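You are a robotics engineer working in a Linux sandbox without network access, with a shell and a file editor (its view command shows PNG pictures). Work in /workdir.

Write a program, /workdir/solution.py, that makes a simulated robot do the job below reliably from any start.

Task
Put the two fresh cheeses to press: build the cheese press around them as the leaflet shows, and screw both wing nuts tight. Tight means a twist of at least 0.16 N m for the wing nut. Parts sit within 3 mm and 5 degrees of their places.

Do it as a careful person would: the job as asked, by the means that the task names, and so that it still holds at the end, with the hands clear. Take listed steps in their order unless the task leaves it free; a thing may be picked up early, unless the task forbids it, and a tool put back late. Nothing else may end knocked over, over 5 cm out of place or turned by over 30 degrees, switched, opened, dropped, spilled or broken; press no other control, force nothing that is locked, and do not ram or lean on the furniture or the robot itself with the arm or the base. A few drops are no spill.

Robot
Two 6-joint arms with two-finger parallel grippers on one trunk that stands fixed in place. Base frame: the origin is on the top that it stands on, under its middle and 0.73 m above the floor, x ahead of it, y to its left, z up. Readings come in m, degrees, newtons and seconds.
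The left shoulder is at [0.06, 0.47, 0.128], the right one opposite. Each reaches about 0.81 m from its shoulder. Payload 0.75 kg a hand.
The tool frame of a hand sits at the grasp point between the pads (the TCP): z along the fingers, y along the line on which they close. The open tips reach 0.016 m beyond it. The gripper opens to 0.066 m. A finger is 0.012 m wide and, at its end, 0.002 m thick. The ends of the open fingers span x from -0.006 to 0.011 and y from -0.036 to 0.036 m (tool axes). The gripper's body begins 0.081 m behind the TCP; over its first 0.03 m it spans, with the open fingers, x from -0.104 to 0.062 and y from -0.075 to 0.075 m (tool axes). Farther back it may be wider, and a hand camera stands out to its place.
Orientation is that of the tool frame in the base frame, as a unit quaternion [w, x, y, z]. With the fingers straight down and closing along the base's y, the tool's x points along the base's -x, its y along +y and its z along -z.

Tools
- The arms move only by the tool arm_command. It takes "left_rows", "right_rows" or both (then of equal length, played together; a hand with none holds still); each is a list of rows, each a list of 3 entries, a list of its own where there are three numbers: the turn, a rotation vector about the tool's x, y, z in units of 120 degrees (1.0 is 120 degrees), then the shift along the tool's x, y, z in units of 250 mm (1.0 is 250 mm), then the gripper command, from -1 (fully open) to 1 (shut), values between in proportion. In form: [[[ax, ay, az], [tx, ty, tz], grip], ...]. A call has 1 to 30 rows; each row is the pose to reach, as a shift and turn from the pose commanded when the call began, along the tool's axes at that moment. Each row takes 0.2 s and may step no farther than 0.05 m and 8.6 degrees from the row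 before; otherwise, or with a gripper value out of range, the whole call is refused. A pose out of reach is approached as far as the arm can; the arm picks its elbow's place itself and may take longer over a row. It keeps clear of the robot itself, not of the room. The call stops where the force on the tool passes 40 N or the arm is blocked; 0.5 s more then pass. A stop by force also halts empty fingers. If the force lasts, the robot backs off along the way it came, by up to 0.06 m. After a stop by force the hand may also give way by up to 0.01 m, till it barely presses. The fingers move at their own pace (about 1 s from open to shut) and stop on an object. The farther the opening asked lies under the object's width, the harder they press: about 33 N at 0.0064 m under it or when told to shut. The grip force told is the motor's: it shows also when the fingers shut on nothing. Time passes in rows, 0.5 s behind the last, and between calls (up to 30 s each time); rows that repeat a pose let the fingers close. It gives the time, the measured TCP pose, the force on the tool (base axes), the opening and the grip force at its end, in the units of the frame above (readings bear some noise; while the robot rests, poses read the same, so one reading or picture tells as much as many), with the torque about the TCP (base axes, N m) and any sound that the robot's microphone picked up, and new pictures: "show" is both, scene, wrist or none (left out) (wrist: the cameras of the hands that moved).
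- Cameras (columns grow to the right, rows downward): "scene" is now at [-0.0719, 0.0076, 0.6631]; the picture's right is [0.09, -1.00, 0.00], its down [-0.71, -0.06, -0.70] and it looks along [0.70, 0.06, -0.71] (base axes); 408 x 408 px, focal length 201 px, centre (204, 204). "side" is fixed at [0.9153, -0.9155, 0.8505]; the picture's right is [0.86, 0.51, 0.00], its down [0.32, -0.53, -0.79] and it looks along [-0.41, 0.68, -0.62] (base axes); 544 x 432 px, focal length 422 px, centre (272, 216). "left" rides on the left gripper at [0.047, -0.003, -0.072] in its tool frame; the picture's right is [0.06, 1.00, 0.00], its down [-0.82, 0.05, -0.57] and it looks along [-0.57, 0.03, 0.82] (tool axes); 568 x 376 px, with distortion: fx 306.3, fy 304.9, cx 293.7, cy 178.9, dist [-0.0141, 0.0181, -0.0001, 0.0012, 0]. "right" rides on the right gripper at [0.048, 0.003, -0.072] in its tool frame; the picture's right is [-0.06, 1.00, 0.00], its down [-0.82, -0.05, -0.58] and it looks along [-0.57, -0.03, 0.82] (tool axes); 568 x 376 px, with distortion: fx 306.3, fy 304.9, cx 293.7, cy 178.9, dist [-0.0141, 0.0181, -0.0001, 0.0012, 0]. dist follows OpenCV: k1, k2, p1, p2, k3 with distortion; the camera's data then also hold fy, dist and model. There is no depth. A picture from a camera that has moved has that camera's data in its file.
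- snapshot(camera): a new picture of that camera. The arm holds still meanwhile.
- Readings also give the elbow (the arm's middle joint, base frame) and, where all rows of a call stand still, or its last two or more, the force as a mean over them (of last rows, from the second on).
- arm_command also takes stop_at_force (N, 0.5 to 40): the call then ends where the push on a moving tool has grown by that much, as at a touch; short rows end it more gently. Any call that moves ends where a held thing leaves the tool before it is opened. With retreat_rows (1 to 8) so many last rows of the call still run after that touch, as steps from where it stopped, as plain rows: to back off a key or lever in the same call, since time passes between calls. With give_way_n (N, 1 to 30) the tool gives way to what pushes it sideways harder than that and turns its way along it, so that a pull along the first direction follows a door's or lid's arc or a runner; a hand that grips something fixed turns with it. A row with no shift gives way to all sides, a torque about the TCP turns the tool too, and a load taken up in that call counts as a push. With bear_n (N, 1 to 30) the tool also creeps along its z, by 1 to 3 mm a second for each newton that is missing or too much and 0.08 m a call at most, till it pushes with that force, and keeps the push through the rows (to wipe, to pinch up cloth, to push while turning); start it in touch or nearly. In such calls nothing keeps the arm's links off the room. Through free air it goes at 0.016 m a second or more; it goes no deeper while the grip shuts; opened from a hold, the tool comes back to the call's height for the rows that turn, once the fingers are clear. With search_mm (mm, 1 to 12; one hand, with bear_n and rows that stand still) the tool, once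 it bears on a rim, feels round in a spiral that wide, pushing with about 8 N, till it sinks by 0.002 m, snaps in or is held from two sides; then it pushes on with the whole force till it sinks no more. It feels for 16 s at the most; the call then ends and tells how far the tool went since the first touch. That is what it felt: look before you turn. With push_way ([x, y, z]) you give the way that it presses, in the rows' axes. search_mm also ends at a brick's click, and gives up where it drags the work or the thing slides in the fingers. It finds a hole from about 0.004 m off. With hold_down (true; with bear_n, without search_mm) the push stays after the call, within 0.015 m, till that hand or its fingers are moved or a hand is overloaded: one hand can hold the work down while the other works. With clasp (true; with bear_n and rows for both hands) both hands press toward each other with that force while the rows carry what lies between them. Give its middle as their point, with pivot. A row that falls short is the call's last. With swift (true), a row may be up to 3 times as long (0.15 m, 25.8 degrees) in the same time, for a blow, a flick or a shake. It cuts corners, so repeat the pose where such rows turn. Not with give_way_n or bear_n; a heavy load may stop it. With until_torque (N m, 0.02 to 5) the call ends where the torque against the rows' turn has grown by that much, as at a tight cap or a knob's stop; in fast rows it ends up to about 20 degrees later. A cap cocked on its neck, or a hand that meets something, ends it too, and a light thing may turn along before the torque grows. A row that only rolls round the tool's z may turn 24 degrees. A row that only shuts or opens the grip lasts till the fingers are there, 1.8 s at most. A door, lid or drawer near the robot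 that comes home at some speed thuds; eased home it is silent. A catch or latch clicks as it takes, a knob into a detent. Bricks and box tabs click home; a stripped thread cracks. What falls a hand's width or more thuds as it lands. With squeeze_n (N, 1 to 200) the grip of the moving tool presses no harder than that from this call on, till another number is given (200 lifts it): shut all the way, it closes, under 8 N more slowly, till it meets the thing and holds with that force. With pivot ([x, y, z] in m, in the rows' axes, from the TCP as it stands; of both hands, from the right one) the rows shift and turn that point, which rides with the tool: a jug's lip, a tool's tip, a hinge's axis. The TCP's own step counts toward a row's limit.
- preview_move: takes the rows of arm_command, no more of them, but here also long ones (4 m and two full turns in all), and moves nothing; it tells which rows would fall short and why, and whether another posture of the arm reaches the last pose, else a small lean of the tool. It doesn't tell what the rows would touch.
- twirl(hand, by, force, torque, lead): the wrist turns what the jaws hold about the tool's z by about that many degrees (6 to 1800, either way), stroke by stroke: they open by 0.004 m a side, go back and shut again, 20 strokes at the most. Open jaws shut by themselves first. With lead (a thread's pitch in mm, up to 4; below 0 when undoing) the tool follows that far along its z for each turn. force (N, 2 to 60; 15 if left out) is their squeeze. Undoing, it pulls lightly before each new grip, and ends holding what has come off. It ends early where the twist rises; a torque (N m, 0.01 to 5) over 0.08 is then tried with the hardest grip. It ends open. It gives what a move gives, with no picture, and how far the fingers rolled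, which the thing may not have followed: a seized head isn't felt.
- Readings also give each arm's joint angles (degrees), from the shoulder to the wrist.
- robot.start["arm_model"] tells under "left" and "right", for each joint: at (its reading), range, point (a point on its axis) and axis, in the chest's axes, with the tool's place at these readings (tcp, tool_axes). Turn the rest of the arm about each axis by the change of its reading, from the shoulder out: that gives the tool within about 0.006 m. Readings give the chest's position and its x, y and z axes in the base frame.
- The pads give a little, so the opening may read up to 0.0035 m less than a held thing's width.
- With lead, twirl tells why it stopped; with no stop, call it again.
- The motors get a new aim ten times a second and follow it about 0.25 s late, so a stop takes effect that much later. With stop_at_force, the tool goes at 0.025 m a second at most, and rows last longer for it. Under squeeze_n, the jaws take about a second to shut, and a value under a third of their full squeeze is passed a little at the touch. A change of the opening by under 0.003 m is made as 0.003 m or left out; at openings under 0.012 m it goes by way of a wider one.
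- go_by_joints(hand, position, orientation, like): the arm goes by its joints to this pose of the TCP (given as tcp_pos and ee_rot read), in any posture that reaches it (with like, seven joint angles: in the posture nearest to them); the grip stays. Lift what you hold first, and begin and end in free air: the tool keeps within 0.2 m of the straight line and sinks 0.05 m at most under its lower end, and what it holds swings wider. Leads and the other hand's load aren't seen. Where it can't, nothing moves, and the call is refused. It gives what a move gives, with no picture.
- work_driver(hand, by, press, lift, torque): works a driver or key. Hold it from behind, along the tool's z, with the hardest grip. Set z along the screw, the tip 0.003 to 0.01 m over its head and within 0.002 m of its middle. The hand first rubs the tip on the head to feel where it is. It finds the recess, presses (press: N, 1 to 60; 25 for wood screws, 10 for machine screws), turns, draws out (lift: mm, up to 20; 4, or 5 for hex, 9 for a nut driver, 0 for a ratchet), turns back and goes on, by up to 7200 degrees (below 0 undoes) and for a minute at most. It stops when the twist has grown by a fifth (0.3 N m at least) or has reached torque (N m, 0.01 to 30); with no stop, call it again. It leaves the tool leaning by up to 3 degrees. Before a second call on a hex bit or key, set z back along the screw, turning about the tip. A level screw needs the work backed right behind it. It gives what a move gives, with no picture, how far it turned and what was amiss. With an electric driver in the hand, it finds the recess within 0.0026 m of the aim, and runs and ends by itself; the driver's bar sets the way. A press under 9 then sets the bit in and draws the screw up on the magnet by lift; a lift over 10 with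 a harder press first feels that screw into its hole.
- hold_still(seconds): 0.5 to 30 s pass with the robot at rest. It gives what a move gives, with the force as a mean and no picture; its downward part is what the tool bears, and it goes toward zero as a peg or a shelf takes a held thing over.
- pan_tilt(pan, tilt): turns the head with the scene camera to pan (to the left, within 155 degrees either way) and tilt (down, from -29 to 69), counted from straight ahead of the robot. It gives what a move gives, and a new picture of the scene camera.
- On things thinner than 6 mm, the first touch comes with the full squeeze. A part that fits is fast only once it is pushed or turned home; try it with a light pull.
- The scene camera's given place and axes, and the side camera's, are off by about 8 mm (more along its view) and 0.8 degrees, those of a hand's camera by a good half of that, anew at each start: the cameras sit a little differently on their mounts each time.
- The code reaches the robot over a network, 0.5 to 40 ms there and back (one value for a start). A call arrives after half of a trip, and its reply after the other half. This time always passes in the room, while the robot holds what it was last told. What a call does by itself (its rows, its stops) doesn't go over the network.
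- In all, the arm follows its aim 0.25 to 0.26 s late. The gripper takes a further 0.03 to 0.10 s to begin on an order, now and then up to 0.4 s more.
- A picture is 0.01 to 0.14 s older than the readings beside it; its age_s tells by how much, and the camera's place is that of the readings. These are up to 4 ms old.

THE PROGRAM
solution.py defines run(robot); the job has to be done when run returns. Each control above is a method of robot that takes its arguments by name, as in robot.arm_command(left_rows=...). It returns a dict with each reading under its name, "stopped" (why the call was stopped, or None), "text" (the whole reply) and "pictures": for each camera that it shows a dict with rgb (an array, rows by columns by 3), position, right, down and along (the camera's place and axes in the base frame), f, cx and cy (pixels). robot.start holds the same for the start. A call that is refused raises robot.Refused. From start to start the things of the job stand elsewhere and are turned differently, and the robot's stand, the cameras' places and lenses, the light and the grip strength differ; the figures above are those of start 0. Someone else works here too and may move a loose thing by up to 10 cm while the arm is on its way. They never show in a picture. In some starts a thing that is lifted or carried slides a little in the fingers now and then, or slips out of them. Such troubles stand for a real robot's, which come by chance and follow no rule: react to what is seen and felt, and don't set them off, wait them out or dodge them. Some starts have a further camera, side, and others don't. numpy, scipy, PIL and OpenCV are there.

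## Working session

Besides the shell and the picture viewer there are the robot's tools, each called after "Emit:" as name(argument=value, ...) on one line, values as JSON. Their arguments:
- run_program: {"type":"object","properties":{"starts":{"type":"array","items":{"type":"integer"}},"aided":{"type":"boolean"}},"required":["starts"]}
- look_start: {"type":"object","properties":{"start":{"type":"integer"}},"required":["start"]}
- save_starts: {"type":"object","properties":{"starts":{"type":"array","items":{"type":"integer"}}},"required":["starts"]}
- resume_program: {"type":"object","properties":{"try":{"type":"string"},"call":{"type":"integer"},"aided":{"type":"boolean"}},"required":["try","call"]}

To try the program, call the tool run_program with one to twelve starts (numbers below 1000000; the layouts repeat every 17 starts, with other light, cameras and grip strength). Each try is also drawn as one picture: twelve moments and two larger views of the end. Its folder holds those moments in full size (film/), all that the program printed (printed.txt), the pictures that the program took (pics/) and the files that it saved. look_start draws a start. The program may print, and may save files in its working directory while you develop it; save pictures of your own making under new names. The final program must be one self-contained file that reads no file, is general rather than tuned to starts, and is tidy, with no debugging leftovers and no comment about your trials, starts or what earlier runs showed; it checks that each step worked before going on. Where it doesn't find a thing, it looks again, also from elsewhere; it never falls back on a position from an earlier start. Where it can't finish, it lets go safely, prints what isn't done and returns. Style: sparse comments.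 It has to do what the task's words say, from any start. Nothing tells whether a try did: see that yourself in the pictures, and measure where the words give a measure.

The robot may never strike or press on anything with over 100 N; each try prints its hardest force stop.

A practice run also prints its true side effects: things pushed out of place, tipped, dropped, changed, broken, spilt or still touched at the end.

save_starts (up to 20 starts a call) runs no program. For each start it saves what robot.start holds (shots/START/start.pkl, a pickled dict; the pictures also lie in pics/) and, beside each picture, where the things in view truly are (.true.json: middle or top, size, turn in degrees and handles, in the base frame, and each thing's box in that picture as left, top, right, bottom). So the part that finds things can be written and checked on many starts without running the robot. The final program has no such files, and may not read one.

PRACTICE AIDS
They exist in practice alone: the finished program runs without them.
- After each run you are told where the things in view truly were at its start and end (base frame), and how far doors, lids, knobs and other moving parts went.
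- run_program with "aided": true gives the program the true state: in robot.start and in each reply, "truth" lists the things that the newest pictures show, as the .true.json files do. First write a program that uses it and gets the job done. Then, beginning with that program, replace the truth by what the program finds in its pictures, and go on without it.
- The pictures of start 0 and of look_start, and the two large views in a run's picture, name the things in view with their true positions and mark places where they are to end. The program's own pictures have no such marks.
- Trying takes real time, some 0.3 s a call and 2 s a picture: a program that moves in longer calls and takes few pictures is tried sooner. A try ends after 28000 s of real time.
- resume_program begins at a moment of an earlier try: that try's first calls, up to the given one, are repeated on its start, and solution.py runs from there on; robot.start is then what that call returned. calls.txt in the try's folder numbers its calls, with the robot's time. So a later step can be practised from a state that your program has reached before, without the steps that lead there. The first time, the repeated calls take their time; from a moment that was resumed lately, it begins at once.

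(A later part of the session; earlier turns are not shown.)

```bash
cd /workdir/dev; cat src/h_*.py src/i_grip*.py
```

```text
# ---------------------------------------------------------------- looking

# Tool poses of the right arm for a survey: x, y, z, azimuth and lean.
SURVEY = [(0.55, -0.45, 0.28, -120, -30), (0.32, -0.35, 0.26, 0, -15), (0.31, -0.15, 0.25, 10, 0),
          (0.42, -0.17, 0.24, 70, 10), (0.55, -0.25, 0.28, 180, -30), (0.5, -0.55, 0.28, 90, 0),
          (0.35, -0.55, 0.28, 60, 0)]
PARKED = np.array([0, -15, 100, 0, 90, 0])
LEAST = 0.42  # the merit from which on a fit is trusted


def strain(q):
    """Grows as a posture nears the joints' limits, and as the arm straightens and so gets shaky."""
    limits = np.maximum(1 - np.minimum(q - JOINT_LOW, JOINT_HIGH - q) / 12, 0)
    return (limits ** 2).sum(-1) + (np.maximum(80 - q[..., 2], 0) / 33) ** 2


class Observer(Robot):
    """Keeps the belief up to date from the hands' cameras."""

    def __init__(self, controls):
        super().__init__(controls)
        self.belief = Belief()
        for arm in self.arms:
            self.belief.reset(arm, np.diag(ARM_DOUBT ** 2))

    def add(self, kind, T, cov):
        self.things.append(Thing(kind, T))
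        self.belief.reset(self.things[-1], cov)
        return self.things[-1]

    def put(self, thing, parent, T, cov):
        """From now on the thing is believed to be at T and to move with its parent."""
        thing.parent, thing.local = parent, inv(parent.pose()) @ T if parent else T
        self.belief.reset(thing, cov)

    def all_of(self, kind):
        return [thing for thing in self.things if thing.kind is kind]

    def nearest_arm(self, point):
        return min(self.arms, key=lambda arm: norm(arm.shoulder - point))

    def scenery(self, but=None):
        return [(t.kind, t.pose()) for t in self.things if t is not but and t.kind is not UNSEEN and not t.lost]

    def travel(self, arm, goal, **options):
        self.belief.loosen(arm, np.diag(ARM_DRIFT ** 2))
        return super().travel(arm, goal, **options)

    def park(self, arm):
        if np.abs(arm.q - PARKED).max() > 2:
            try:
                self.travel(arm, PARKED)
            except NoWay:
                self.travel(self.other(arm), PARKED)
                self.travel(arm, PARKED)

    def view(self, arm, reply=None):
        reply = reply or self.send({arm: [arm.aim]}, show="wrist")
        return View(reply["pictures"][arm.side], arm, self.other(arm))

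    def study(self, view, slack=0.12, skip=None):
        """Fits the things in a view, the large ones first."""
        fits = {}
        for thing in sorted(self.things, key=lambda t: -t.kind.radius):
            if thing is not skip and not thing.lost and thing.kind not in (LEAFLET, PEGS, UNSEEN):
                if view.sees(thing.points()).mean() > 0.12:
                    fits[thing] = self.belief.observe(view, thing, self.scenery(thing), LEAST, slack)
        return fits

    def track(self, views, thing, wide):
        """Follows a thing that may have moved by as much as `wide`; gives the merit of its fit."""
        for view in views:
            self.study(view, skip=thing)
        scenery, T, near = self.scenery(thing), thing.pose(), doubt(0.7, 0.7, 0.7, 0.7)
        fits = [Fit(views, thing.kind, T, cov, scenery)
                for cov in (near, block_diag(wide[:3, :3], near[3:, 3:]), wide)]
        best = max(fits, key=lambda fit: fit.score() - 0.05 * fits.index(fit))
        if best is not fits[0] and best.merit > LEAST:
            note("      shifted", thing.kind.name, np.array([f.score() for f in fits]) * 100, step_to(T, best.pose))
            self.put(thing, thing.parent, best.pose, doubt(1, 1, 1.5, 1.5))
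        merit = 0
        for view in views:
            fit = self.belief.observe(view, thing, scenery, LEAST)
            if fit.merit > LEAST and not fit.taken:
                note("      rejected", thing.kind.name, fit.merit, step_to(thing.pose(), fit.pose))
                self.belief.loosen(thing, doubt(1.5, 1.5, 1.5, 1.5))
                fit = self.belief.observe(view, thing, scenery, LEAST)
            merit = max(merit, fit.merit)
        return merit

    def vantage(self, arm, points, but=None, unlike=(), coming=()):
        """The posture from which the arm's camera best sees these points, and from a new side."""
        centre, scenery, options = points.mean(0), self.scenery(but), []
        sides = [view.camera()[:3, 3] - centre for view in unlike]
        for azimuth, pitch, distance in product(range(0, 360, 20), (15, 40, 65), (0.18, 0.24, 0.32)):
            q = arm.solve(arm.facing(centre, azimuth, pitch, distance))
            if q is not None:
                novelty = min([angle(arm.camera(q)[:3, 3] - centre, side) for side in sides], default=90)
                options.append((strain(q) / 2 + distance / 0.08 + (max(70 - novelty, 0) / 30) ** 2
                                + abs(pitch - 45) / 50 + norm(q - arm.q) / 300, q))
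        found = []
        for cost, q in sorted(options, key=first):
            if len(found) > 2 and cost > sorted(option[0] for option in found)[2]:
                break
            if min(self.room(arm, [q], arm.width)[0], self.elbow_room(arm, [q], coming)[0]) > 0.015:
                seen = Sight(arm, q, self.other(arm)).sees(points, scenery).mean()
                if seen > 0.15:
                    found.append((cost + 7 * (1 - seen), q))
        for _, q in sorted(found, key=first)[:3]:
            with suppress(Trouble):
                self.route(arm, q)
                return q
        return None

    def behold(self, arm, points, **options):
        """A view of these points, if the arm can get one."""
        q = self.vantage(arm, points, **options)
        return [] if q is None else [self.view(arm, self.travel(arm, q, show="wrist"))]

    def survey(self, arm):
        side, views = 1 if arm is self.right else -1, []
        for x, y, z, azimuth, lean in SURVEY:
            q = arm.reach(pointing((x, side * y, z), side * azimuth, lean))
            views.append(self.view(arm, self.travel(arm, q, show="wrist")))
        self.park(arm)
        return views


# ---------------------------------------------------------------- finding

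CELL = 0.003
GRID = np.moveaxis(np.mgrid[0.2:0.82:CELL, -0.75:0.75:CELL, 0:1], 0, -1)[:, :, 0]
TABLE = (GRID[..., 0] > 0.27) & (GRID[..., 0] < 0.78) & (np.abs(GRID[..., 1]) < 0.64)
PARTS = [PAN, BAR, HOOP, HOOP, CHEESE, CHEESE, FOLLOWER, FOLLOWER, SPRING, SPRING, COLLAR, COLLAR, NUT, NUT]


def stencil(kind, yaw):
    """A filter that answers to the part's footprint on another colour."""
    body, reach = kind.solids[0], int(kind.radius / CELL) + 6
    cells = np.moveaxis(np.mgrid[-reach:reach + 1, -reach:reach + 1, 0:1], 0, -1)[:, :, 0] * CELL
    depth = body.depth(cells @ turn(Z * yaw) + body.centre)
    inside, around = depth < 0, (depth > 0.003) & (depth < 0.015)
    return inside / inside.sum() - around / around.sum()


class Finder(Observer):
    """Finds parts by their colour and makes sure of them by their edges."""

    def rating(self, fit, but=None):
        """How well a fit agrees with the pictures, less what it floats or sinks into other things."""
        gap = self.gaps(moved_balls(fit.pose, fit.kind.balls), [but] + self.all_of(PEGS)).min()
        twin = any(norm((t.pose() - fit.pose)[:3, 3]) < 1.5 * t.kind.half.min()
                   for t in self.all_of(fit.kind) if t is not but)
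        return fit.score() - max(abs(gap) / MM - 2, 0) * 0.03 - twin

    def ground(self, places, but):
        """The places lifted onto what is known to lie there."""
        heights = np.zeros(len(places))
        for kind, T in self.scenery(but):
            if kind in (TRAY, BASE, PAN, BAR):
                near = np.linalg.norm(places - T[:3, 3], axis=1) < kind.radius + 0.02
                eye = T[:3, 3] * [1, 1, 0] + Z * 20
                rays = (places[near] - eye) @ T[:3, :3]
                top = 20 * (1 - kind.solids[0].entry(apply(inv(T), eye), rays))
                heights[near] = np.maximum(heights[near], top)
        return places + np.outer(heights, Z)

    def sightings(self, kind, views, region, but=None):
        """Places on the ground, with headings, where the views show a patch like the part."""
        places, scenery = self.ground(GRID[region], but), self.scenery(but)
        points = places + Z * (kind.solids[0].centre[2] - kind.corners[:, 2].min())
        shades = np.array([view.shades(kind.skin, points) for view in views])
        if kind in (TRAY, BASE):
            shades = 0.35 * shades + 0.65 * (1 - np.array([view.shades("table", points) for view in views]))
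        some = shades.max(0) > 0.3
        alike, weights = [(k, T) for k, T in scenery if k.skin in PALE and kind.skin in PALE], []
        for view in views:
            rays = points[some] - view.camera()[:3, 3]
            seen = view.sees(points[some], scenery) & view.sees(points[some] + unit(rays) * 0.03, alike)
            weights.append(seen / (rays ** 2).sum(1))
        votes, cells = np.zeros(region.shape, np.float32), tuple(np.argwhere(region)[some].T)
        votes[cells] = (weights * shades[:, some]).sum(0) / (np.sum(weights, 0) + 4)
        yaws = range(0, 180, 4) if kind.radius > 0.05 else [0]
        answers = np.array([cv2.filter2D(votes, -1, stencil(kind, yaw), borderType=cv2.BORDER_CONSTANT)[region]
                            for yaw in yaws])
        best, found = answers.max(0), []
        while len(found) < 5 and best.max() > 0.04:
            i = best.argmax()
            found.append((places[i], yaws[answers[:, i].argmax()]))
            best[np.linalg.norm((places - places[i])[:, :2], axis=1) < 1.5 * kind.half[:2].min() + 0.01] = 0
        return found

    def identify(self, kind, views, place, yaw, but):
        """The best fit of a part that lies level or leans at a place."""
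        scenery, points = self.scenery(but), apply(kind.resting(place, 0, yaw), kind.balls[:, :3])
        views = sorted(views, key=lambda v: -v.sees(points, scenery).mean() / norm(v.camera()[:3, 3] - place))[:4]
        large, fits = kind.radius > 0.05, []
        for tilt in kind.tilts:
            for turned_by in [0] if large or not (tilt % 180 or kind.spin) else range(0, 360, 30):
                T = kind.resting(place, tilt, yaw + turned_by)
                if not any(likeness(kind, T, S) for S, _ in fits):
                    fits.append((T, Fit(views, kind, T, doubt(5, 0.5, 0.5, 3 if large else 12), scenery)))
        level = sorted([(self.rating(fit, but), fit) for _, fit in fits], key=first, reverse=True)
        starts = [fit.pose for rating, fit in level[:3] if rating > max(0.3, level[0][0] - 0.2)]
        if 0.2 < level[0][0] < 0.75 and not large:
            starts += [kind.resting(place * [1, 1, 0.5], 25, way) for way in range(0, 360, 60)]
        leaning = [Fit(views, kind, T, doubt(4, 4, 4 if large else 12, 2 if large else 10), scenery) for T in starts]
        rating, best = max(level[:1] + [(self.rating(fit, but) - 0.03, fit) for fit in leaning], key=first)
        again = Fit(views, kind, best.pose, doubt(1.5, 1, 2, 2), scenery)
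        return max((rating, best), (self.rating(again, but) - 0.03, again), key=first)

    def find(self, kind, views, region, but=None):
        """The pose of a part that is not yet known, or None."""
        found = [(0.5, None)]
        for place, yaw in self.sightings(kind, views, region, but):
            rating, fit = self.identify(kind, views, place, yaw, but)
            note("   candidate", kind.name, fit.pose[:3, 3] / MM, angle(fit.pose[:3, 2], Z), fit.merit, fit.contrast, rating)
            found.append((rating, fit.pose))
            if rating > 0.7:
                break
        return max(found, key=first)[1]

    def lay(self, thing, T):
        """Believes a thing to lie at T, on whatever is under it."""
        def gap():
            return self.gaps(moved_balls(thing.pose(), thing.kind.balls), others).min() / MM
        others = [t for t in self.things if t.kind is not TRAY or t is thing]
        self.put(thing, None, T, doubt(2, 1.5, 2, 2))
        tilt = angle(T[:3, 2], Z)
        if min(tilt, 180 - tilt) < 3 and abs(gap()) < 3:
            thing.local = turned(T, turn_onto(T[:3, 2], Z * np.sign(T[2, 2])), T[:3, 3])
            self.put(thing, None, shifted(thing.local, -Z * gap() * MM), doubt(2, 0.4, 0.5, 2))
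        elif abs(gap()) < 3:
            self.put(thing, None, shifted(T, -Z * gap() * MM / 2), doubt(2, 0.8, 2, 2))

    def calibrate(self, views):
        """Finds the trays and the base in rough views, and with them the errors of the arms."""
        def support(kind, T):
            fits = [Fit([view], kind, T, doubt(20, 10, 3, 5), []) for view in views]
            return sum(fit.merit + fit.contrast for fit in fits)
        for slacks in ((8, 5), (5, 3, 1.5)):
            self.things = []
            for kind, count in ((TRAY, 2), (BASE, 1)):
                for place, yaw in self.sightings(kind, views, TABLE)[:count]:
                    poses = [kind.resting(place * [1, 1, 0], 0, yaw + quarter) for quarter in (0, 90)]
                    self.add(kind, max(poses, key=lambda T: support(kind, T)), doubt(15, 0.3, 0.1, 5))
            for slack, view in product(slacks, views):
                self.study(view, slack)

    def explore(self):
        """Looks the table over from above, clear of all that may stand on it, and maps it."""
        self.things = [Thing(UNSEEN, np.eye(4))]
        for arm in self.arms:
            self.park(arm)
        self.recognise(self.survey(self.left) + self.survey(self.right))

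    def recognise(self, views):
        def add_best(kind, fits):
            self.add(kind, max(fits, key=Fit.score).pose, doubt(1, 1, 1, 1))
        self.calibrate(views)
        add_best(LEAFLET, [Fit(views, LEAFLET_FACE, flat(0.2, y), doubt(25, 0.5, 0.3, 6), [])
                           for y in np.arange(-0.15, 0.16, 0.06)])
        for kinds, slack in ((PARTS[:8], 0.6), (PARTS[8:], 0.12)):
            for kind in kinds:
                T = self.find(kind, views, TABLE)
                if T is not None:
                    self.lay(self.add(kind, T, doubt(2, 2, 2, 2)), T)
            for view in views:
                self.study(view, slack)
        add_best(PEGS, [Fit(views, PEGS, T, doubt(0.5, 0.3, 0.1, 0.2), self.scenery())
                        for tray in self.all_of(TRAY) for T in spun(tray.pose(), 180)])

    def search(self, kind, around, thing=None):
        """Looks for a part in ever wider circles, from ever new sides."""
        views = []
        for radius in (0.14, 0.2, 0.35, 2):
            ring_of_places = around * [1, 1, 0] + ring(min(radius * 0.6, 0.2) / MM, 20, n=12)
            for arm in sorted(self.arms, key=lambda arm: norm(arm.shoulder - around)):
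                for _ in range(2):
                    if radius < 1 and (radius > 0.15 or len(views) < 2):
                        self.park(self.other(arm))
                        views += self.behold(arm, ring_of_places, but=thing, unlike=views)
                if radius > 1:
                    views += self.survey(arm)
            for view in views:
                self.study(view, skip=thing)
            T = views and self.find(kind, views, np.linalg.norm((GRID - around)[..., :2], axis=2) < radius, thing)
            if T is not None and len(T):
                thing = thing or self.add(kind, T, doubt(2, 2, 2, 2))
                self.lay(thing, T)
                return self.track(views[-3:], thing, doubt(2, 1, 2, 2))
        raise Stuck(f"a {kind.name} is nowhere to be seen")


# ---------------------------------------------------------------- choosing grips

class Grip:
    """How a part is held: the middle of the contact, its width, how far the tips reach past it and how
    much wider the jaws open (all mm), and the squeeze (N). The jaws close along the part's y as turned
    by `facing`. The tool may lean about that line, and twist off it."""

    def __init__(self, point, width, depth, play, squeeze, facing=(0, 0, 0), leans=range(-130, 131, 10),
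                 twists=(0,), cost=0):
        self.point, self.width, self.axes = np.array(point) * MM, width * MM, turn(facing)
        self.contact = PAD - Z * depth * MM
        self.opening, self.squeeze = min((width + play) * MM, FULL_OPENING), squeeze
        self.holds = [(self, self.tool(lean, twist), cost + abs(twist) / 15) for lean in leans for twist in twists]

    def tool(self, lean, twist):
        deeper = Z * self.width / 2 * abs(np.sin(np.radians(twist)))
        return pose(self.point, self.axes @ turn(Y * (180 - lean)) @ turn(X * twist)) @ pose(deeper - self.contact)

    def fits(self, width):
        return 0.5 * self.width < width < self.width + 6 * MM


UPPER_HALF, ALL_ROUND, TWISTS = range(-60, 61, 10), range(-180, 180, 15), (0, -12, 12, -24, 24)
GUESS = 0.6
WING_ACROSS = rotvec(turn(Y * 31) @ turn(Z * 90))
GRIPS = {
    PAN: [Grip((x, y, 3), 3, 4, 18, 200, leans=UPPER_HALF, cost=abs(x) / 25)
          for x in (0, -25, 25) for y in (-43.5, 43.5)],
    HOOP: [Grip((0, 0, 12), 60, 5, 6, 12), Grip((0, 28.6, 18), 2.8, 4, 18, 12, leans=UPPER_HALF, cost=3)],
    CHEESE: [Grip((0, 0, 6), 50.8, 3, 15, 4), Grip((0, 0, 6), 50.8, 3, 7, 4, cost=1)],
    FOLLOWER: [Grip((0, 0, 9), 18, 5, 14, 20), Grip((0, 0, -13.5), 52, 3, 14, 20, leans=ALL_ROUND, cost=3)],
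    BAR: [Grip((x, 0, 1), 30, 4, play, 40, leans=UPPER_HALF, twists=TWISTS, cost=abs(x) / 25 + (play < 20) / 2)
          for x in (0, -20, 20, -45, 45) for play in (20, 10)],
    SPRING: [Grip((0, 0, 3), 19.4, 4, 16, 12), Grip((0, 0, 6), 19.4, 2.5, 7, 12, twists=TWISTS, cost=1)],
    COLLAR: [Grip((0, 0, 1.5), 24, 2, 16, 25), Grip((0, 0, 1.5), 24, 2, 7, 25, twists=TWISTS, cost=1)],
    NUT: [Grip((0, 0, 5), 40, 4, 14, 25, Z * 90, twists=TWISTS),
          Grip((0, 0, 5), 40, 3, 7, 25, Z * 90, twists=TWISTS, cost=0.7),
          Grip((13, 0, 1.5), 11.5, 3, 10, 25, WING_ACROSS, twists=TWISTS + (-36, 36), cost=1.5),
          *[Grip((0, 0, -5.2), 10.5, -2.5, 9, 25, X * facing, range(-20, 21, 10), TWISTS, 1) for facing in (-90, 90)]],
}


def holds_on(kind):
    return [hold for grip in GRIPS[kind] for hold in grip.holds]


def backed(tool, distance):
    return tool @ pose(-Z * distance)


def awkwardness(arm, tools, rise, fine):
    """What it costs to hold the tool in these poses and to raise it from there; for fine work its
    camera should look down."""
    lean, pitch = [np.degrees(np.arccos(np.clip(-tools[..., 2, :3] @ axis, -1, 1)))
                   for axis in (Z, arm.mount[:3, 2])]
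    cost = (np.maximum(strain(arm.postures(tools)), strain(arm.postures(pose(Z * rise) @ tools)))
            + (lean / 50) ** 2 + fine * (np.maximum(pitch - 45, 0) / 15) ** 2)
    return np.where((lean < 95) & np.isfinite(cost), cost, np.inf)


class Choices:
    """What it costs some arms to have some holds on a part in some places, each of them a list of poses.

    Checking the clearance takes long, so that share of a cost is guessed until it is needed.
    """

    def __init__(self, robot, thing, arms, holds, places, rise=0.015, fine=False):
        self.robot, self.thing, self.places, self.rise = robot, thing, places, rise
        self.keys = [(arm, grip, G) for arm in arms for grip, G, _ in holds]
        relative = np.array([G for _, G, _ in holds])[:, None]
        hands = np.array([np.vstack([apply(T, JAW.corners) for T in jaw_poses(np.eye(4), grip.opening)]).T
                          for grip, _, _ in holds])
        self.costs = np.empty((len(places), len(self.keys), len(places[0])), np.float32)
        for costs, poses in zip(self.costs, places):
            tools = np.array(poses) @ relative
            above = (tools[..., 2, :3] @ hands).min(-1) + tools[..., 2, 3] - apply(poses[0], thing.kind.corners)[:, 2].min()
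            extra = np.where(above > 0, [[cost + GUESS] for _, _, cost in holds], np.inf)
            costs[:] = np.vstack([awkwardness(arm, tools, rise, fine) + extra for arm in arms])
        self.least, self.checked = self.costs.min(2), np.zeros(self.costs.shape, bool)

    def pose(self, place, key):
        return self.places[place][self.costs[place, key].argmin()]

    def check(self, place, key):
        """Completes the least cost for a place and a key; tells whether that was still to do."""
        place %= len(self.places)
        entry = place, key, self.costs[place, key].argmin()
        if self.checked[entry]:
            return False
        arm, grip, G = self.keys[key]
        tool, room, lies = self.pose(place, key) @ G, np.zeros(1), self.thing.local
        if self.thing.parent is None:
            self.thing.local = self.pose(place, key)
        with suppress(Trouble):
            way = [arm.reach(T) for T in (tool, shifted(tool, Z * self.rise), backed(tool, 0.02),
                                          backed(tool, 0.045), backed(tool, 0.07))]
            room = self.robot.room(arm, way, grip.opening, self.thing).clip(max=0.02) / MM
        self.thing.local = lies
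        self.costs[entry] += (2 / (room + 1) - 2 / 21).sum() - GUESS if room.min() > 0.3 else np.inf
        if len(self.places) > 1 and room.min() < 5:
            self.costs[place] += 0.1
        self.checked[entry], self.least[place] = True, self.costs[place].min(1)
        return True


def cheapest(*legs, limit=np.inf):
    """The cost, place and first key of the best plan. The choices of a leg must share their key."""
    for _ in range(4000):
        sums = [sum(choices.least for choices in leg) for leg in legs]
        total = sum(costs.min(1) for costs in sums)
        place = total.argmin()
        keys = [costs[place % len(costs)].argmin() for costs in sums]
        if total[place] >= limit:
            break
        if not any(choices.check(place, key) for leg, key in zip(legs, keys) for choices in leg):
            return float(total[place]), place, keys[0]
    return np.inf, None, None
```

```bash
cd /workdir/dev; cat src/i_handle*.py src/j_*.py
```

```text
# ---------------------------------------------------------------- handling

BUMPED = doubt(0.7, 0.05, 0.05, 0.4)


def sliding(tool, twist=0):
    """How a held part may shift between the pads."""
    R = block_diag(tool[:3, :3], tool[:3, :3])
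    return R @ np.diag(np.square([3, 0.4, 4, 1.5 + twist, 8 + twist / 2, 2 + twist / 2])) @ R.T


class Handler(Finder):
    """Picks parts up and puts them down."""

    @property
    def base(self):
        return self.all_of(BASE)[0]

    def choices(self, thing, places, *options):
        """The choices for taking hold of a part anew."""
        return Choices(self, thing, self.arms, holds_on(thing.kind), places, *options)

    def as_held(self, thing, places, *options):
        """The choices for a part that stays in the hand as it is."""
        arm = thing.parent
        return Choices(self, thing, [arm], [(arm.grip, inv(thing.local), 0)], places, *options)

    def rests(self, thing):
        """The places where a part could lie in the open, on the table or on a tray."""
        kind, found = thing.kind, []
        spots = list(product(np.arange(0.24, 0.63, 0.048), np.arange(-0.48, 0.49, 0.048), [0]))
        spots = self.ground(np.array(spots), thing)
        stances = [np.eye(4), pose(R=turn(turn_onto(thing.lay[2, :3], Z)))]
        for stance in stances[:1 + (10 < angle(thing.lay[:3, 2], Z) < 180 - 10 * kind.flips)]:
            corners = apply(stance, kind.corners)
            half = np.abs(corners).max(0)[:2] + 0.012
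            patch = np.array(list(product(*[np.linspace(-h, h, int(h / 0.005) + 2) for h in half], [0.006])))
            for yaw in range(0, kind.spin or 1, 30) if stance is stances[0] else range(0, 360, 45):
                points = spots[:, None] + patch @ turn(Z * yaw).T
                level = np.abs(self.gaps(np.pad(points, ((0, 0), (0, 0), (0, 1))), [thing]) - 0.006) < 1.5 * MM
                free = (level & (np.abs(points) < [0.66, 0.53, 0.02]).all(2)).all(1)
                found += [likenesses(kind, flat(*spot - Z * corners[:, 2].min(), yaw) @ stance) for spot in spots[free]]
        found = found[::len(found) // 700 + 1]
        for bar in self.all_of(BAR):
            if bar.parent and kind.radius < 0.025:
                T = flat(*bar.pose()[:2, 3], bar.pose()[2, 3] + BAR.half[2] + kind.half[2], heading(bar.pose()[:3, 0]))
                found += [likenesses(kind, T @ flat(x, 0, 0, yaw))
                          for x in (-0.04, 0, 0.04) for yaw in range(0, kind.spin or 1, 30)]
        if not found:
            raise Trouble(f"there is no room to put the {kind.name} down")
        return found

    def inspect(self, thing):
        """Takes a close look at a part before a grip is chosen."""
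        arm = self.nearest_arm(thing.pose()[:3, 3])
        self.park(self.other(arm))
        views, before = self.behold(arm, thing.points(), but=thing), thing.pose()
        merit = self.track(views, thing, doubt(5, 1, 12 if thing.kind is NUT else 2, 8))
        note("   inspect %.2f" % merit, len(views), step_to(before, thing.pose()))
        if views and merit < LEAST and not thing.faint:
            raise Lost(thing)

    def plan(self, thing, seat):
        """The arm, grip and tool pose to pick a part up with, and whether it can go straight to its seat."""
        thing.lay = thing.pose()
        here = self.choices(thing, [likenesses(thing.kind, thing.lay)])
        there = self.choices(thing, [seat.goals()], seat.rise, True)
        cost, _, key = cheapest((here, there))
        straight = True
        note("   direct", cost, key is not None and here.keys[key][0].side)
        if cost > 7:
            rests = self.choices(thing, self.rests(thing))
            for legs in ([(here, rests), (rests, there)], [(here, rests)])[:1 + (key is None)]:
                staged = cheapest(*legs, limit=cost - 2)
                if staged[2] is not None:
                    key, straight = staged[2], False
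                    note("   staged", staged[0], here.keys[key][0].side, len(legs), rests.pose(*staged[1:])[:3, 3] / MM)
                    break
        if key is None:
            raise Trouble(f"no hand can get at the {thing.kind.name}")
        thing.local = here.pose(0, key)
        return *here.keys[key], straight

    def approach(self, arm, thing, grip, G):
        """Brings the open jaws around a part; G is the tool's pose in the part's frame."""
        arm.grip, planned = grip, thing.pose()
        self.set_jaws([arm], grip.opening)
        reply = self.travel(arm, arm.reach(backed(planned @ G, 0.07)), show="wrist")
        for back in (0.03, 0):
            merit = self.track([self.view(arm, reply)], thing, doubt(5, 1, 2, 6))
            note("   approach %.2f" % merit, step_to(planned, thing.pose()))
            if merit < LEAST and not thing.faint:
                raise Lost(thing)
            if norm((thing.pose() - planned)[:3, 3]) > 6 * MM:
                raise Trouble(f"the {thing.kind.name} has moved")
            reply = self.slide(arm, backed(thing.pose() @ G, back), show="wrist" if back else "none")
        if (inv(arm.pose()) @ thing.pose() @ G)[2, 3] > 8 * MM:
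            raise Lost(thing)
        self.settle(arm, thing.pose() @ G, 1.2, 1)

    def pick(self, arm, thing, grip, G):
        self.approach(arm, thing, grip, G)
        thing.faint = False
        self.set_jaws([arm], 0, grip.squeeze)
        note("   width %.1f" % (arm.width / MM))
        if not grip.fits(arm.width):
            raise Lost(thing)
        local = inv(arm.pose()) @ thing.pose()
        contact, squared = apply(local, grip.point), turn_onto(local[:3, :3] @ grip.axes[:, 1], Y)
        local = shifted(turned(local, squared * (1 if norm(squared) < 6 else 0.6), contact), -Y * contact[1])
        self.put(thing, arm, arm.pose() @ local, np.diag(np.square([1.5, 0.5, 1.5, 3, 3, 3])))
        self.slide(arm, shifted(arm.pose(), Z * 0.015), CREEP, free=False)
        self.check_hold(arm, thing, self.slide(arm, shifted(arm.pose(), Z * 0.03), show="wrist"), norm(squared) / 2)
        note("   picked", step_to(local, thing.local))

    def check_hold(self, arm, thing, reply, twist=0):
        if not arm.grip.fits(arm.width):
            raise Lost(thing)
        view = self.view(arm, reply)
        self.belief.loosen(thing, doubt(0.5, 0.5, 1, 1))
        merit = self.track([view], thing, sliding(arm.pose(), twist))
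        note("   hold %.2f" % merit)
        return view

    def check_base(self, views):
        """Makes sure that the base still stands where it is believed to."""
        fits = [self.belief.observe(view, self.base, self.scenery(self.base), LEAST) for view in views]
        merits = [fit.merit * fit.taken for fit in fits if fit.share > 0.15]
        note("      base", np.array([[fit.merit, fit.share] for fit in fits]).ravel() * 100)
        if max(merits, default=1) < 0.55 and self.track(views, self.base, doubt(6, 0.2, 0.1, 3)) < LEAST:
            raise Lost(self.base)

    def release(self, arm, thing):
        """Lets go and backs off; gives the views on the way."""
        self.set_jaws([arm], arm.grip.opening)
        self.put(thing, None, thing.pose(), doubt(2, 2, 2, 2))
        return [self.view(arm, self.slide(arm, backed(arm.pose(), back), show="wrist")) for back in (0.03, 0.04)]

    def insert(self, arm, thing, seat):
        """Lowers a held part into its seat while the other arm watches, hopping until it enters."""
        goals, watcher = self.as_held(thing, [seat.goals()], seat.rise, True), self.other(arm)
        if cheapest([goals])[2] is None:
            raise Trouble(f"the {thing.kind.name} cannot be put in as it is held")
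        variant = inv(seat.pose()) @ shifted(goals.pose(0, 0), -Z * seat.drop)

        def tool(height):
            return shifted(seat.pose() @ variant, Z * height) @ inv(thing.local)

        def look(views):
            views = views + [self.view(a) for a in eyes if a not in [view.arm for view in views]]
            self.check_base(views)
            merit = self.track(views, thing, sliding(arm.pose()))
            note("      look %.2f" % merit, len(eyes), step_to(seat.pose() @ variant, thing.pose()) - np.r_[0, 0, seat.entry / MM, 0, 0, 0])

        own = self.check_hold(arm, thing, self.travel(arm, arm.reach(tool(seat.entry + 0.02)), show="wrist"))
        self.check_base([own])
        self.slide(arm, tool(seat.entry + 7 * MM))
        coming = [arm.reach(T) for T in (tool(seat.drop), backed(tool(seat.drop), 0.07))]
        views = self.behold(watcher, thing.points(), but=thing, unlike=[own], coming=coming)
        eyes = [arm] + [view.arm for view in views]
        look(views)
        inside = max(seat.entry - 3 * MM, min(seat.entry / 2, 1.6 * MM))
        for attempt in range(12):
            self.settle(arm, tool(seat.entry + 3.5 * MM), seat.play / 2, 2)
            note("   hover", step_to(seat.pose() @ variant, thing.pose()) - np.r_[0, 0, seat.entry / MM, 0, 0, 0], arm.q.round())
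            for push in (0, 2 * MM):
                self.slide(arm, tool(inside - 2 * MM - push), 2, free=False)
                if seat.misfit(thing.pose())[1] < inside - 0.5 * MM:
                    break
            note("   probe", push, step_to(seat.pose() @ variant, thing.pose()) - np.r_[0, 0, seat.entry / MM, 0, 0, 0])
            self.belief.loosen(thing, doubt(1, 1, 2, 1))
            self.belief.loosen(self.base, BUMPED)
            look([])
            aside, height = seat.misfit(thing.pose())
            note("   aside %.1f above %.1f" % (aside / MM, (height - inside) / MM))
            if height < inside and aside < (seat.play + 1.2) * MM:
                break
            self.slide(arm, tool(seat.entry + 6 * MM))
        else:
            raise Trouble(f"the {thing.kind.name} does not go in")
        if inside - seat.drop > 3 * MM:
            self.slide(arm, tool(seat.drop), CREEP, free=False)
            note("   down ", step_to(seat.pose() @ variant, thing.pose()))
        views = self.release(arm, thing)
        self.confirm(thing, seat, variant, views + [self.view(a) for a in eyes[1:]])

    def confirm(self, thing, seat, variant, views):
        """Takes a part as seated unless the views show it better somewhere else."""
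        self.put(thing, None, seat.pose() @ variant, doubt(2, 2, 2, 2))
        self.belief.loosen(self.base, BUMPED)
        self.check_base(views)
        for view in views:
            self.study(view, skip=thing)
        T, scenery = seat.pose() @ variant, self.scenery(thing)
        snug = doubt(seat.play * 0.7, 0.15, 0.15, 5 if thing.kind is NUT else 0.4)
        home = Fit(views, thing.kind, T, snug, scenery)
        astray = Fit(views, thing.kind, shifted(T, Z * seat.entry / 2), doubt(2, seat.entry / MM / 2 + 1, 4, 2), scenery)
        best = astray if astray.merit > home.merit + 0.05 else home
        aside, height = seat.misfit(best.pose)
        note("   confirm %.2f %.2f aside %.1f height %.1f" % (home.merit, astray.merit, aside / MM, height / MM), step_to(T, home.pose), step_to(T, astray.pose))
        if best.merit < LEAST * 0.8:
            raise Lost(thing)
        shade = 7 * (thing.kind is CHEESE)  # its rim is hard to see in the hoop
        if aside > (seat.play + 1.2 + shade) * MM or height > (1.8 + shade) * MM:
            self.put(thing, None, best.pose, doubt(1, 1, 1, 1))
            raise Trouble(f"the {thing.kind.name} is not in its seat")
        self.put(thing, seat.parent.thing, T, snug)
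        for view in views:
            self.belief.observe(view, thing, scenery, LEAST)
        seat.thing = thing

    def staging(self, thing, seat):
        """Where to put a held part down so that it can best be taken on to its seat."""
        places = self.rests(thing)
        now, later = self.as_held(thing, places), self.choices(thing, places)
        now.least += np.array([[angle(poses[0][:3, 2], Z) % 180 / 90] for poses in places])
        for legs in ([(now,), (later, self.choices(thing, [seat.goals()], seat.rise, True))], [(now,)]):
            place = cheapest(*legs)[1]
            if place is not None:
                return now.pose(place, 0)
        raise Trouble(f"the {thing.kind.name} cannot be put down as it is held")

    def set_down(self, arm, thing, seat):
        T = self.staging(thing, seat)
        self.check_hold(arm, thing, self.travel(arm, arm.reach(shifted(T, Z * 0.03) @ inv(thing.local)), show="wrist"))
        self.slide(arm, shifted(T, Z * 4 * MM) @ inv(thing.local))
        self.slide(arm, T @ inv(thing.local), 2, free=False)
        views = self.release(arm, thing)
        self.lay(thing, pose(thing.pose()[:3, 3] * [1, 1, 0] + T[:3, 3] * Z, T[:3, :3]))
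        merit = self.track(views, thing, doubt(4, 1, 5, 8))
        note("   set down %.2f" % merit, T[:3, 3] / MM, step_to(T, thing.pose()))
        if merit < LEAST:
            raise Lost(thing)

    def install(self, thing, seat):
        """Takes a part to its seat or, if one grip cannot do that, a stage nearer to it."""
        self.inspect(thing)
        arm, grip, G, straight = self.plan(thing, seat)
        self.park(self.other(arm))
        self.pick(arm, thing, grip, G)
        if straight:
            self.insert(arm, thing, seat)
        else:
            self.set_down(arm, thing, seat)

    def withdraw(self, arm):
        """Takes a hand up into free air."""
        T = arm.pose()
        if T[2, 3] < 0.22:
            if not self.held(arm):
                self.set_jaws([arm], max(arm.width, arm.grip.opening if arm.grip else 0))
                self.slide(arm, backed(T, 0.03), free=False)
            self.slide(arm, shifted(arm.pose(), Z * min(0.22 - T[2, 3], 0.1)), free=False)
        self.jump(arm, np.maximum(arm.q - [0, 2, 0, 0, 0, 0], JOINT_LOW))




# ---------------------------------------------------------------- the press

class Seat:
    """Where a part belongs in the part of its parent seat (x to the left, z up), how high above that it
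    enters its guide, how high above it is let go, and its play (all mm)."""

    def __init__(self, kind, parent=None, x=0, z=0, entry=0, drop=0, play=0):
        self.kind, self.parent, self.local = kind, parent, flat(x * MM, 0, z * MM)
        self.thing, self.loose = None, kind is NUT
        self.entry, self.drop, self.rise, self.play = entry * MM, drop * MM, (entry - drop + 5) * MM, play

    def frame(self):
        T = self.thing.pose()
        return flat(*T[:3, 3], 90 + wrap(heading(T[:3, 0]) - 90, 180) * bool(self.kind.spin))

    def pose(self):
        return self.parent.frame() @ self.local

    def misfit(self, T):
        """How far a part at T is beside this seat, and how far the highest bit of its foot is above it."""
        goal = self.pose()
        aside = norm((T - goal)[:2, 3])
        if self.kind.radius > 0.05:
            aside += abs(np.radians(wrap(heading(T[:3, 0]) - heading(goal[:3, 0]), 180))) * self.kind.half[0] / 2
        foot = self.kind.half[:2] if self.kind is not NUT else np.full(2, 4 * MM)
        return aside, (T - goal)[2, 3] + norm(T[2, :2] * foot)

    def goals(self):
        T = shifted(self.pose(), Z * self.drop)
        return spun(T, 15) if self.kind is NUT else likenesses(self.kind, T)


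def leaflet():
    """The seats in the order in which they are to be filled."""
    base = Seat(BASE)
    pan = Seat(PAN, base, 0, 27, 4, 0, 1)
    hoops = [Seat(HOOP, pan, x, 19, 4, 0, 1.6) for x in (-DISC_X, DISC_X)]
    return [base, pan, *hoops,
            *[Seat(CHEESE, hoop, 0, -5, 44, 31, 1.4) for hoop in hoops],
            *[Seat(FOLLOWER, hoop, 0, 28, 14, 0, 1.2) for hoop in hoops],
            Seat(BAR, base, 0, 101, 68.5, 0, 0.7),
            *[Seat(kind, base, x, z, entry, 0, play) for kind, z, entry, play in (
                (SPRING, 125, 50.5, 1.6), (COLLAR, 145, 20.5, 0.8), (NUT, 169, 2.5, 0.8)) for x in (ROD_X, -ROD_X)]]


ROD_GRIPS = [Grip((x, 0, 132), 7.8, 14, 32, 25) for x in (-ROD_X, ROD_X)]


def stretch(T):
    """How far the arms must reach for the rods of a base at T."""
    rods = apply(T, np.outer([-ROD_X, ROD_X], X) * MM)
    return max(min(norm((rod - shoulder)[:2]) for rod in rods) for shoulder in SHOULDERS.values())


class Builder(Handler):
    def __init__(self, controls):
        super().__init__(controls)
        self.seats = leaflet()

    def base_places(self, base):
        """Places for the base from which each arm can work on one rod from above, the best first."""
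        around = np.vstack([t.points() for t in self.things if t is not base])
        around, options = around[around[:, 2] < 0.04], []
        for x, y, yaw in product(np.arange(0.33, 0.48, 0.01), np.arange(-0.1, 0.11, 0.01), range(60, 121, 5)):
            T = flat(x, y, 0, yaw)
            far = stretch(T)
            gap = (np.abs(apply(inv(T), around)[:, :2]) - BASE.half[:2]).max(1).min()
            if far < 0.546 and gap > 0.008:
                cost = (0.02 / gap) ** 2 + (y / 0.06) ** 2 + ((yaw - 90) / 25) ** 2 + 0.02 / (0.555 - far)
                options.append((cost, min(likenesses(BASE, T), key=lambda S: angle(S[:3, 0], base.pose()[:3, 0]))))
        options = [(cost + self.hindrance(base, T) / 4, T) for cost, T in sorted(options, key=first)[:16]]
        return [T for _, T in sorted(options, key=first)]

    def hindrance(self, base, T):
        """What it would cost to put the pan and the bar in with the base at T."""
        lies, base.local, cost = base.local, T, 0
        for seat, thing in product(self.seats, self.all_of(PAN) + self.all_of(BAR)):
            if seat.kind is thing.kind:
                there = Choices(self, thing, [self.nearest_arm(thing.pose()[:3, 3])], holds_on(thing.kind),
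                                [likenesses(thing.kind, T @ seat.local)], seat.rise, True)
                cost += min(cheapest([there], limit=10)[0], 10)
        base.local = lies
        return cost

    def carriage(self, base, goal):
        """Poses that take the base up and over to a place, clear of all else."""
        T, load = base.pose(), [t for t in self.things if base in t.chain()]
        for lift, aside in product((0.03, 0.05, 0.075), (None, 0, 0.03)):
            stops = [T] + ([] if aside is None else [pose(T[:3, 3] + X * aside, goal[:3, :3])]) + [goal]
            stops = [shifted(S, Z * lift) for S in stops]
            way = [S for A, B in zip(stops, stops[1:]) for S in between(A, B)]
            if self.gaps(np.array([moved_balls(S, BASE.balls) for S in way]), load).min() > 0.008:
                return between(T, stops[0]) + way
        raise Trouble("the base cannot be carried to its place")

    def rod_hold(self, arm, base, way):
        """The best grip on the rod that ends nearer to this arm. The rod turns between the pads."""
        grip = min(ROD_GRIPS, key=lambda g: norm(apply(way[-1], g.point) - arm.shoulder))
        tools = np.array([[pointing(apply(T, grip.point), azimuth, lean) @ pose(-grip.contact)
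                           for azimuth, lean in product(range(0, 360, 15), range(0, 80, 10))] for T in way])
        costs = awkwardness(arm, tools, 0, False).max(0)
        ends = [Choices(self, base, [arm], [(grip, inv(way[i]) @ tool, cost) for tool, cost in zip(tools[i], costs)],
                        [[way[i]]], 0) for i in (0, -1)]
        cost, _, key = cheapest(ends)
        if key is None:
            raise Trouble("a rod of the base is out of reach")
        note("   rod", arm.side, cost)
        return ends[0].keys[key][1:]

    def plan_carry(self, base):
        for goal in self.base_places(base):
            with suppress(Trouble):
                way = [base.pose()] + self.carriage(base, goal) + [goal]
                return goal, way, {arm: self.rod_hold(arm, base, way) for arm in self.arms}
        raise Trouble("there is no place for the base within reach")

    def carry(self, base):
        """Lifts the base by its rods, with both hands, to where they can work on it."""
        goal, way, plans = self.plan_carry(base)
        note("   goal", goal[:3, 3] / MM, heading(goal[:3, 0]))
        for arm, (grip, G) in plans.items():
            self.approach(arm, base, grip, G)
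        self.set_jaws(self.arms, 0, ROD_GRIPS[0].squeeze)
        note("   widths", [arm.width for arm in self.arms])
        if not all(arm.grip.fits(arm.width) for arm in self.arms):
            raise Lost(base)
        for poses, pace in ((way[1:-1] + [shifted(goal, Z * 0.012)], SLOW), ([shifted(goal, -Z * 0.002)], CREEP)):
            self.follow({arm: [arm.reach(pose(apply(T, grip.point), (base.pose() @ G)[:3, :3]) @ pose(-grip.contact))
                               for T in poses] for arm, (grip, G) in plans.items()}, pace, free=False)
        self.set_jaws(self.arms, ROD_GRIPS[0].opening)
        self.put(base, None, goal, doubt(4, 0.2, 0.1, 2))
        self.check_base([self.view(arm, self.slide(arm, backed(arm.pose(), 0.07), show="wrist")) for arm in self.arms])
        note("   base", step_to(goal, base.pose()))
        if stretch(base.pose()) > 0.551 or norm((base.pose() - goal)[:3, 3]) > 0.012:
            raise Trouble("the base has not reached its place")
```

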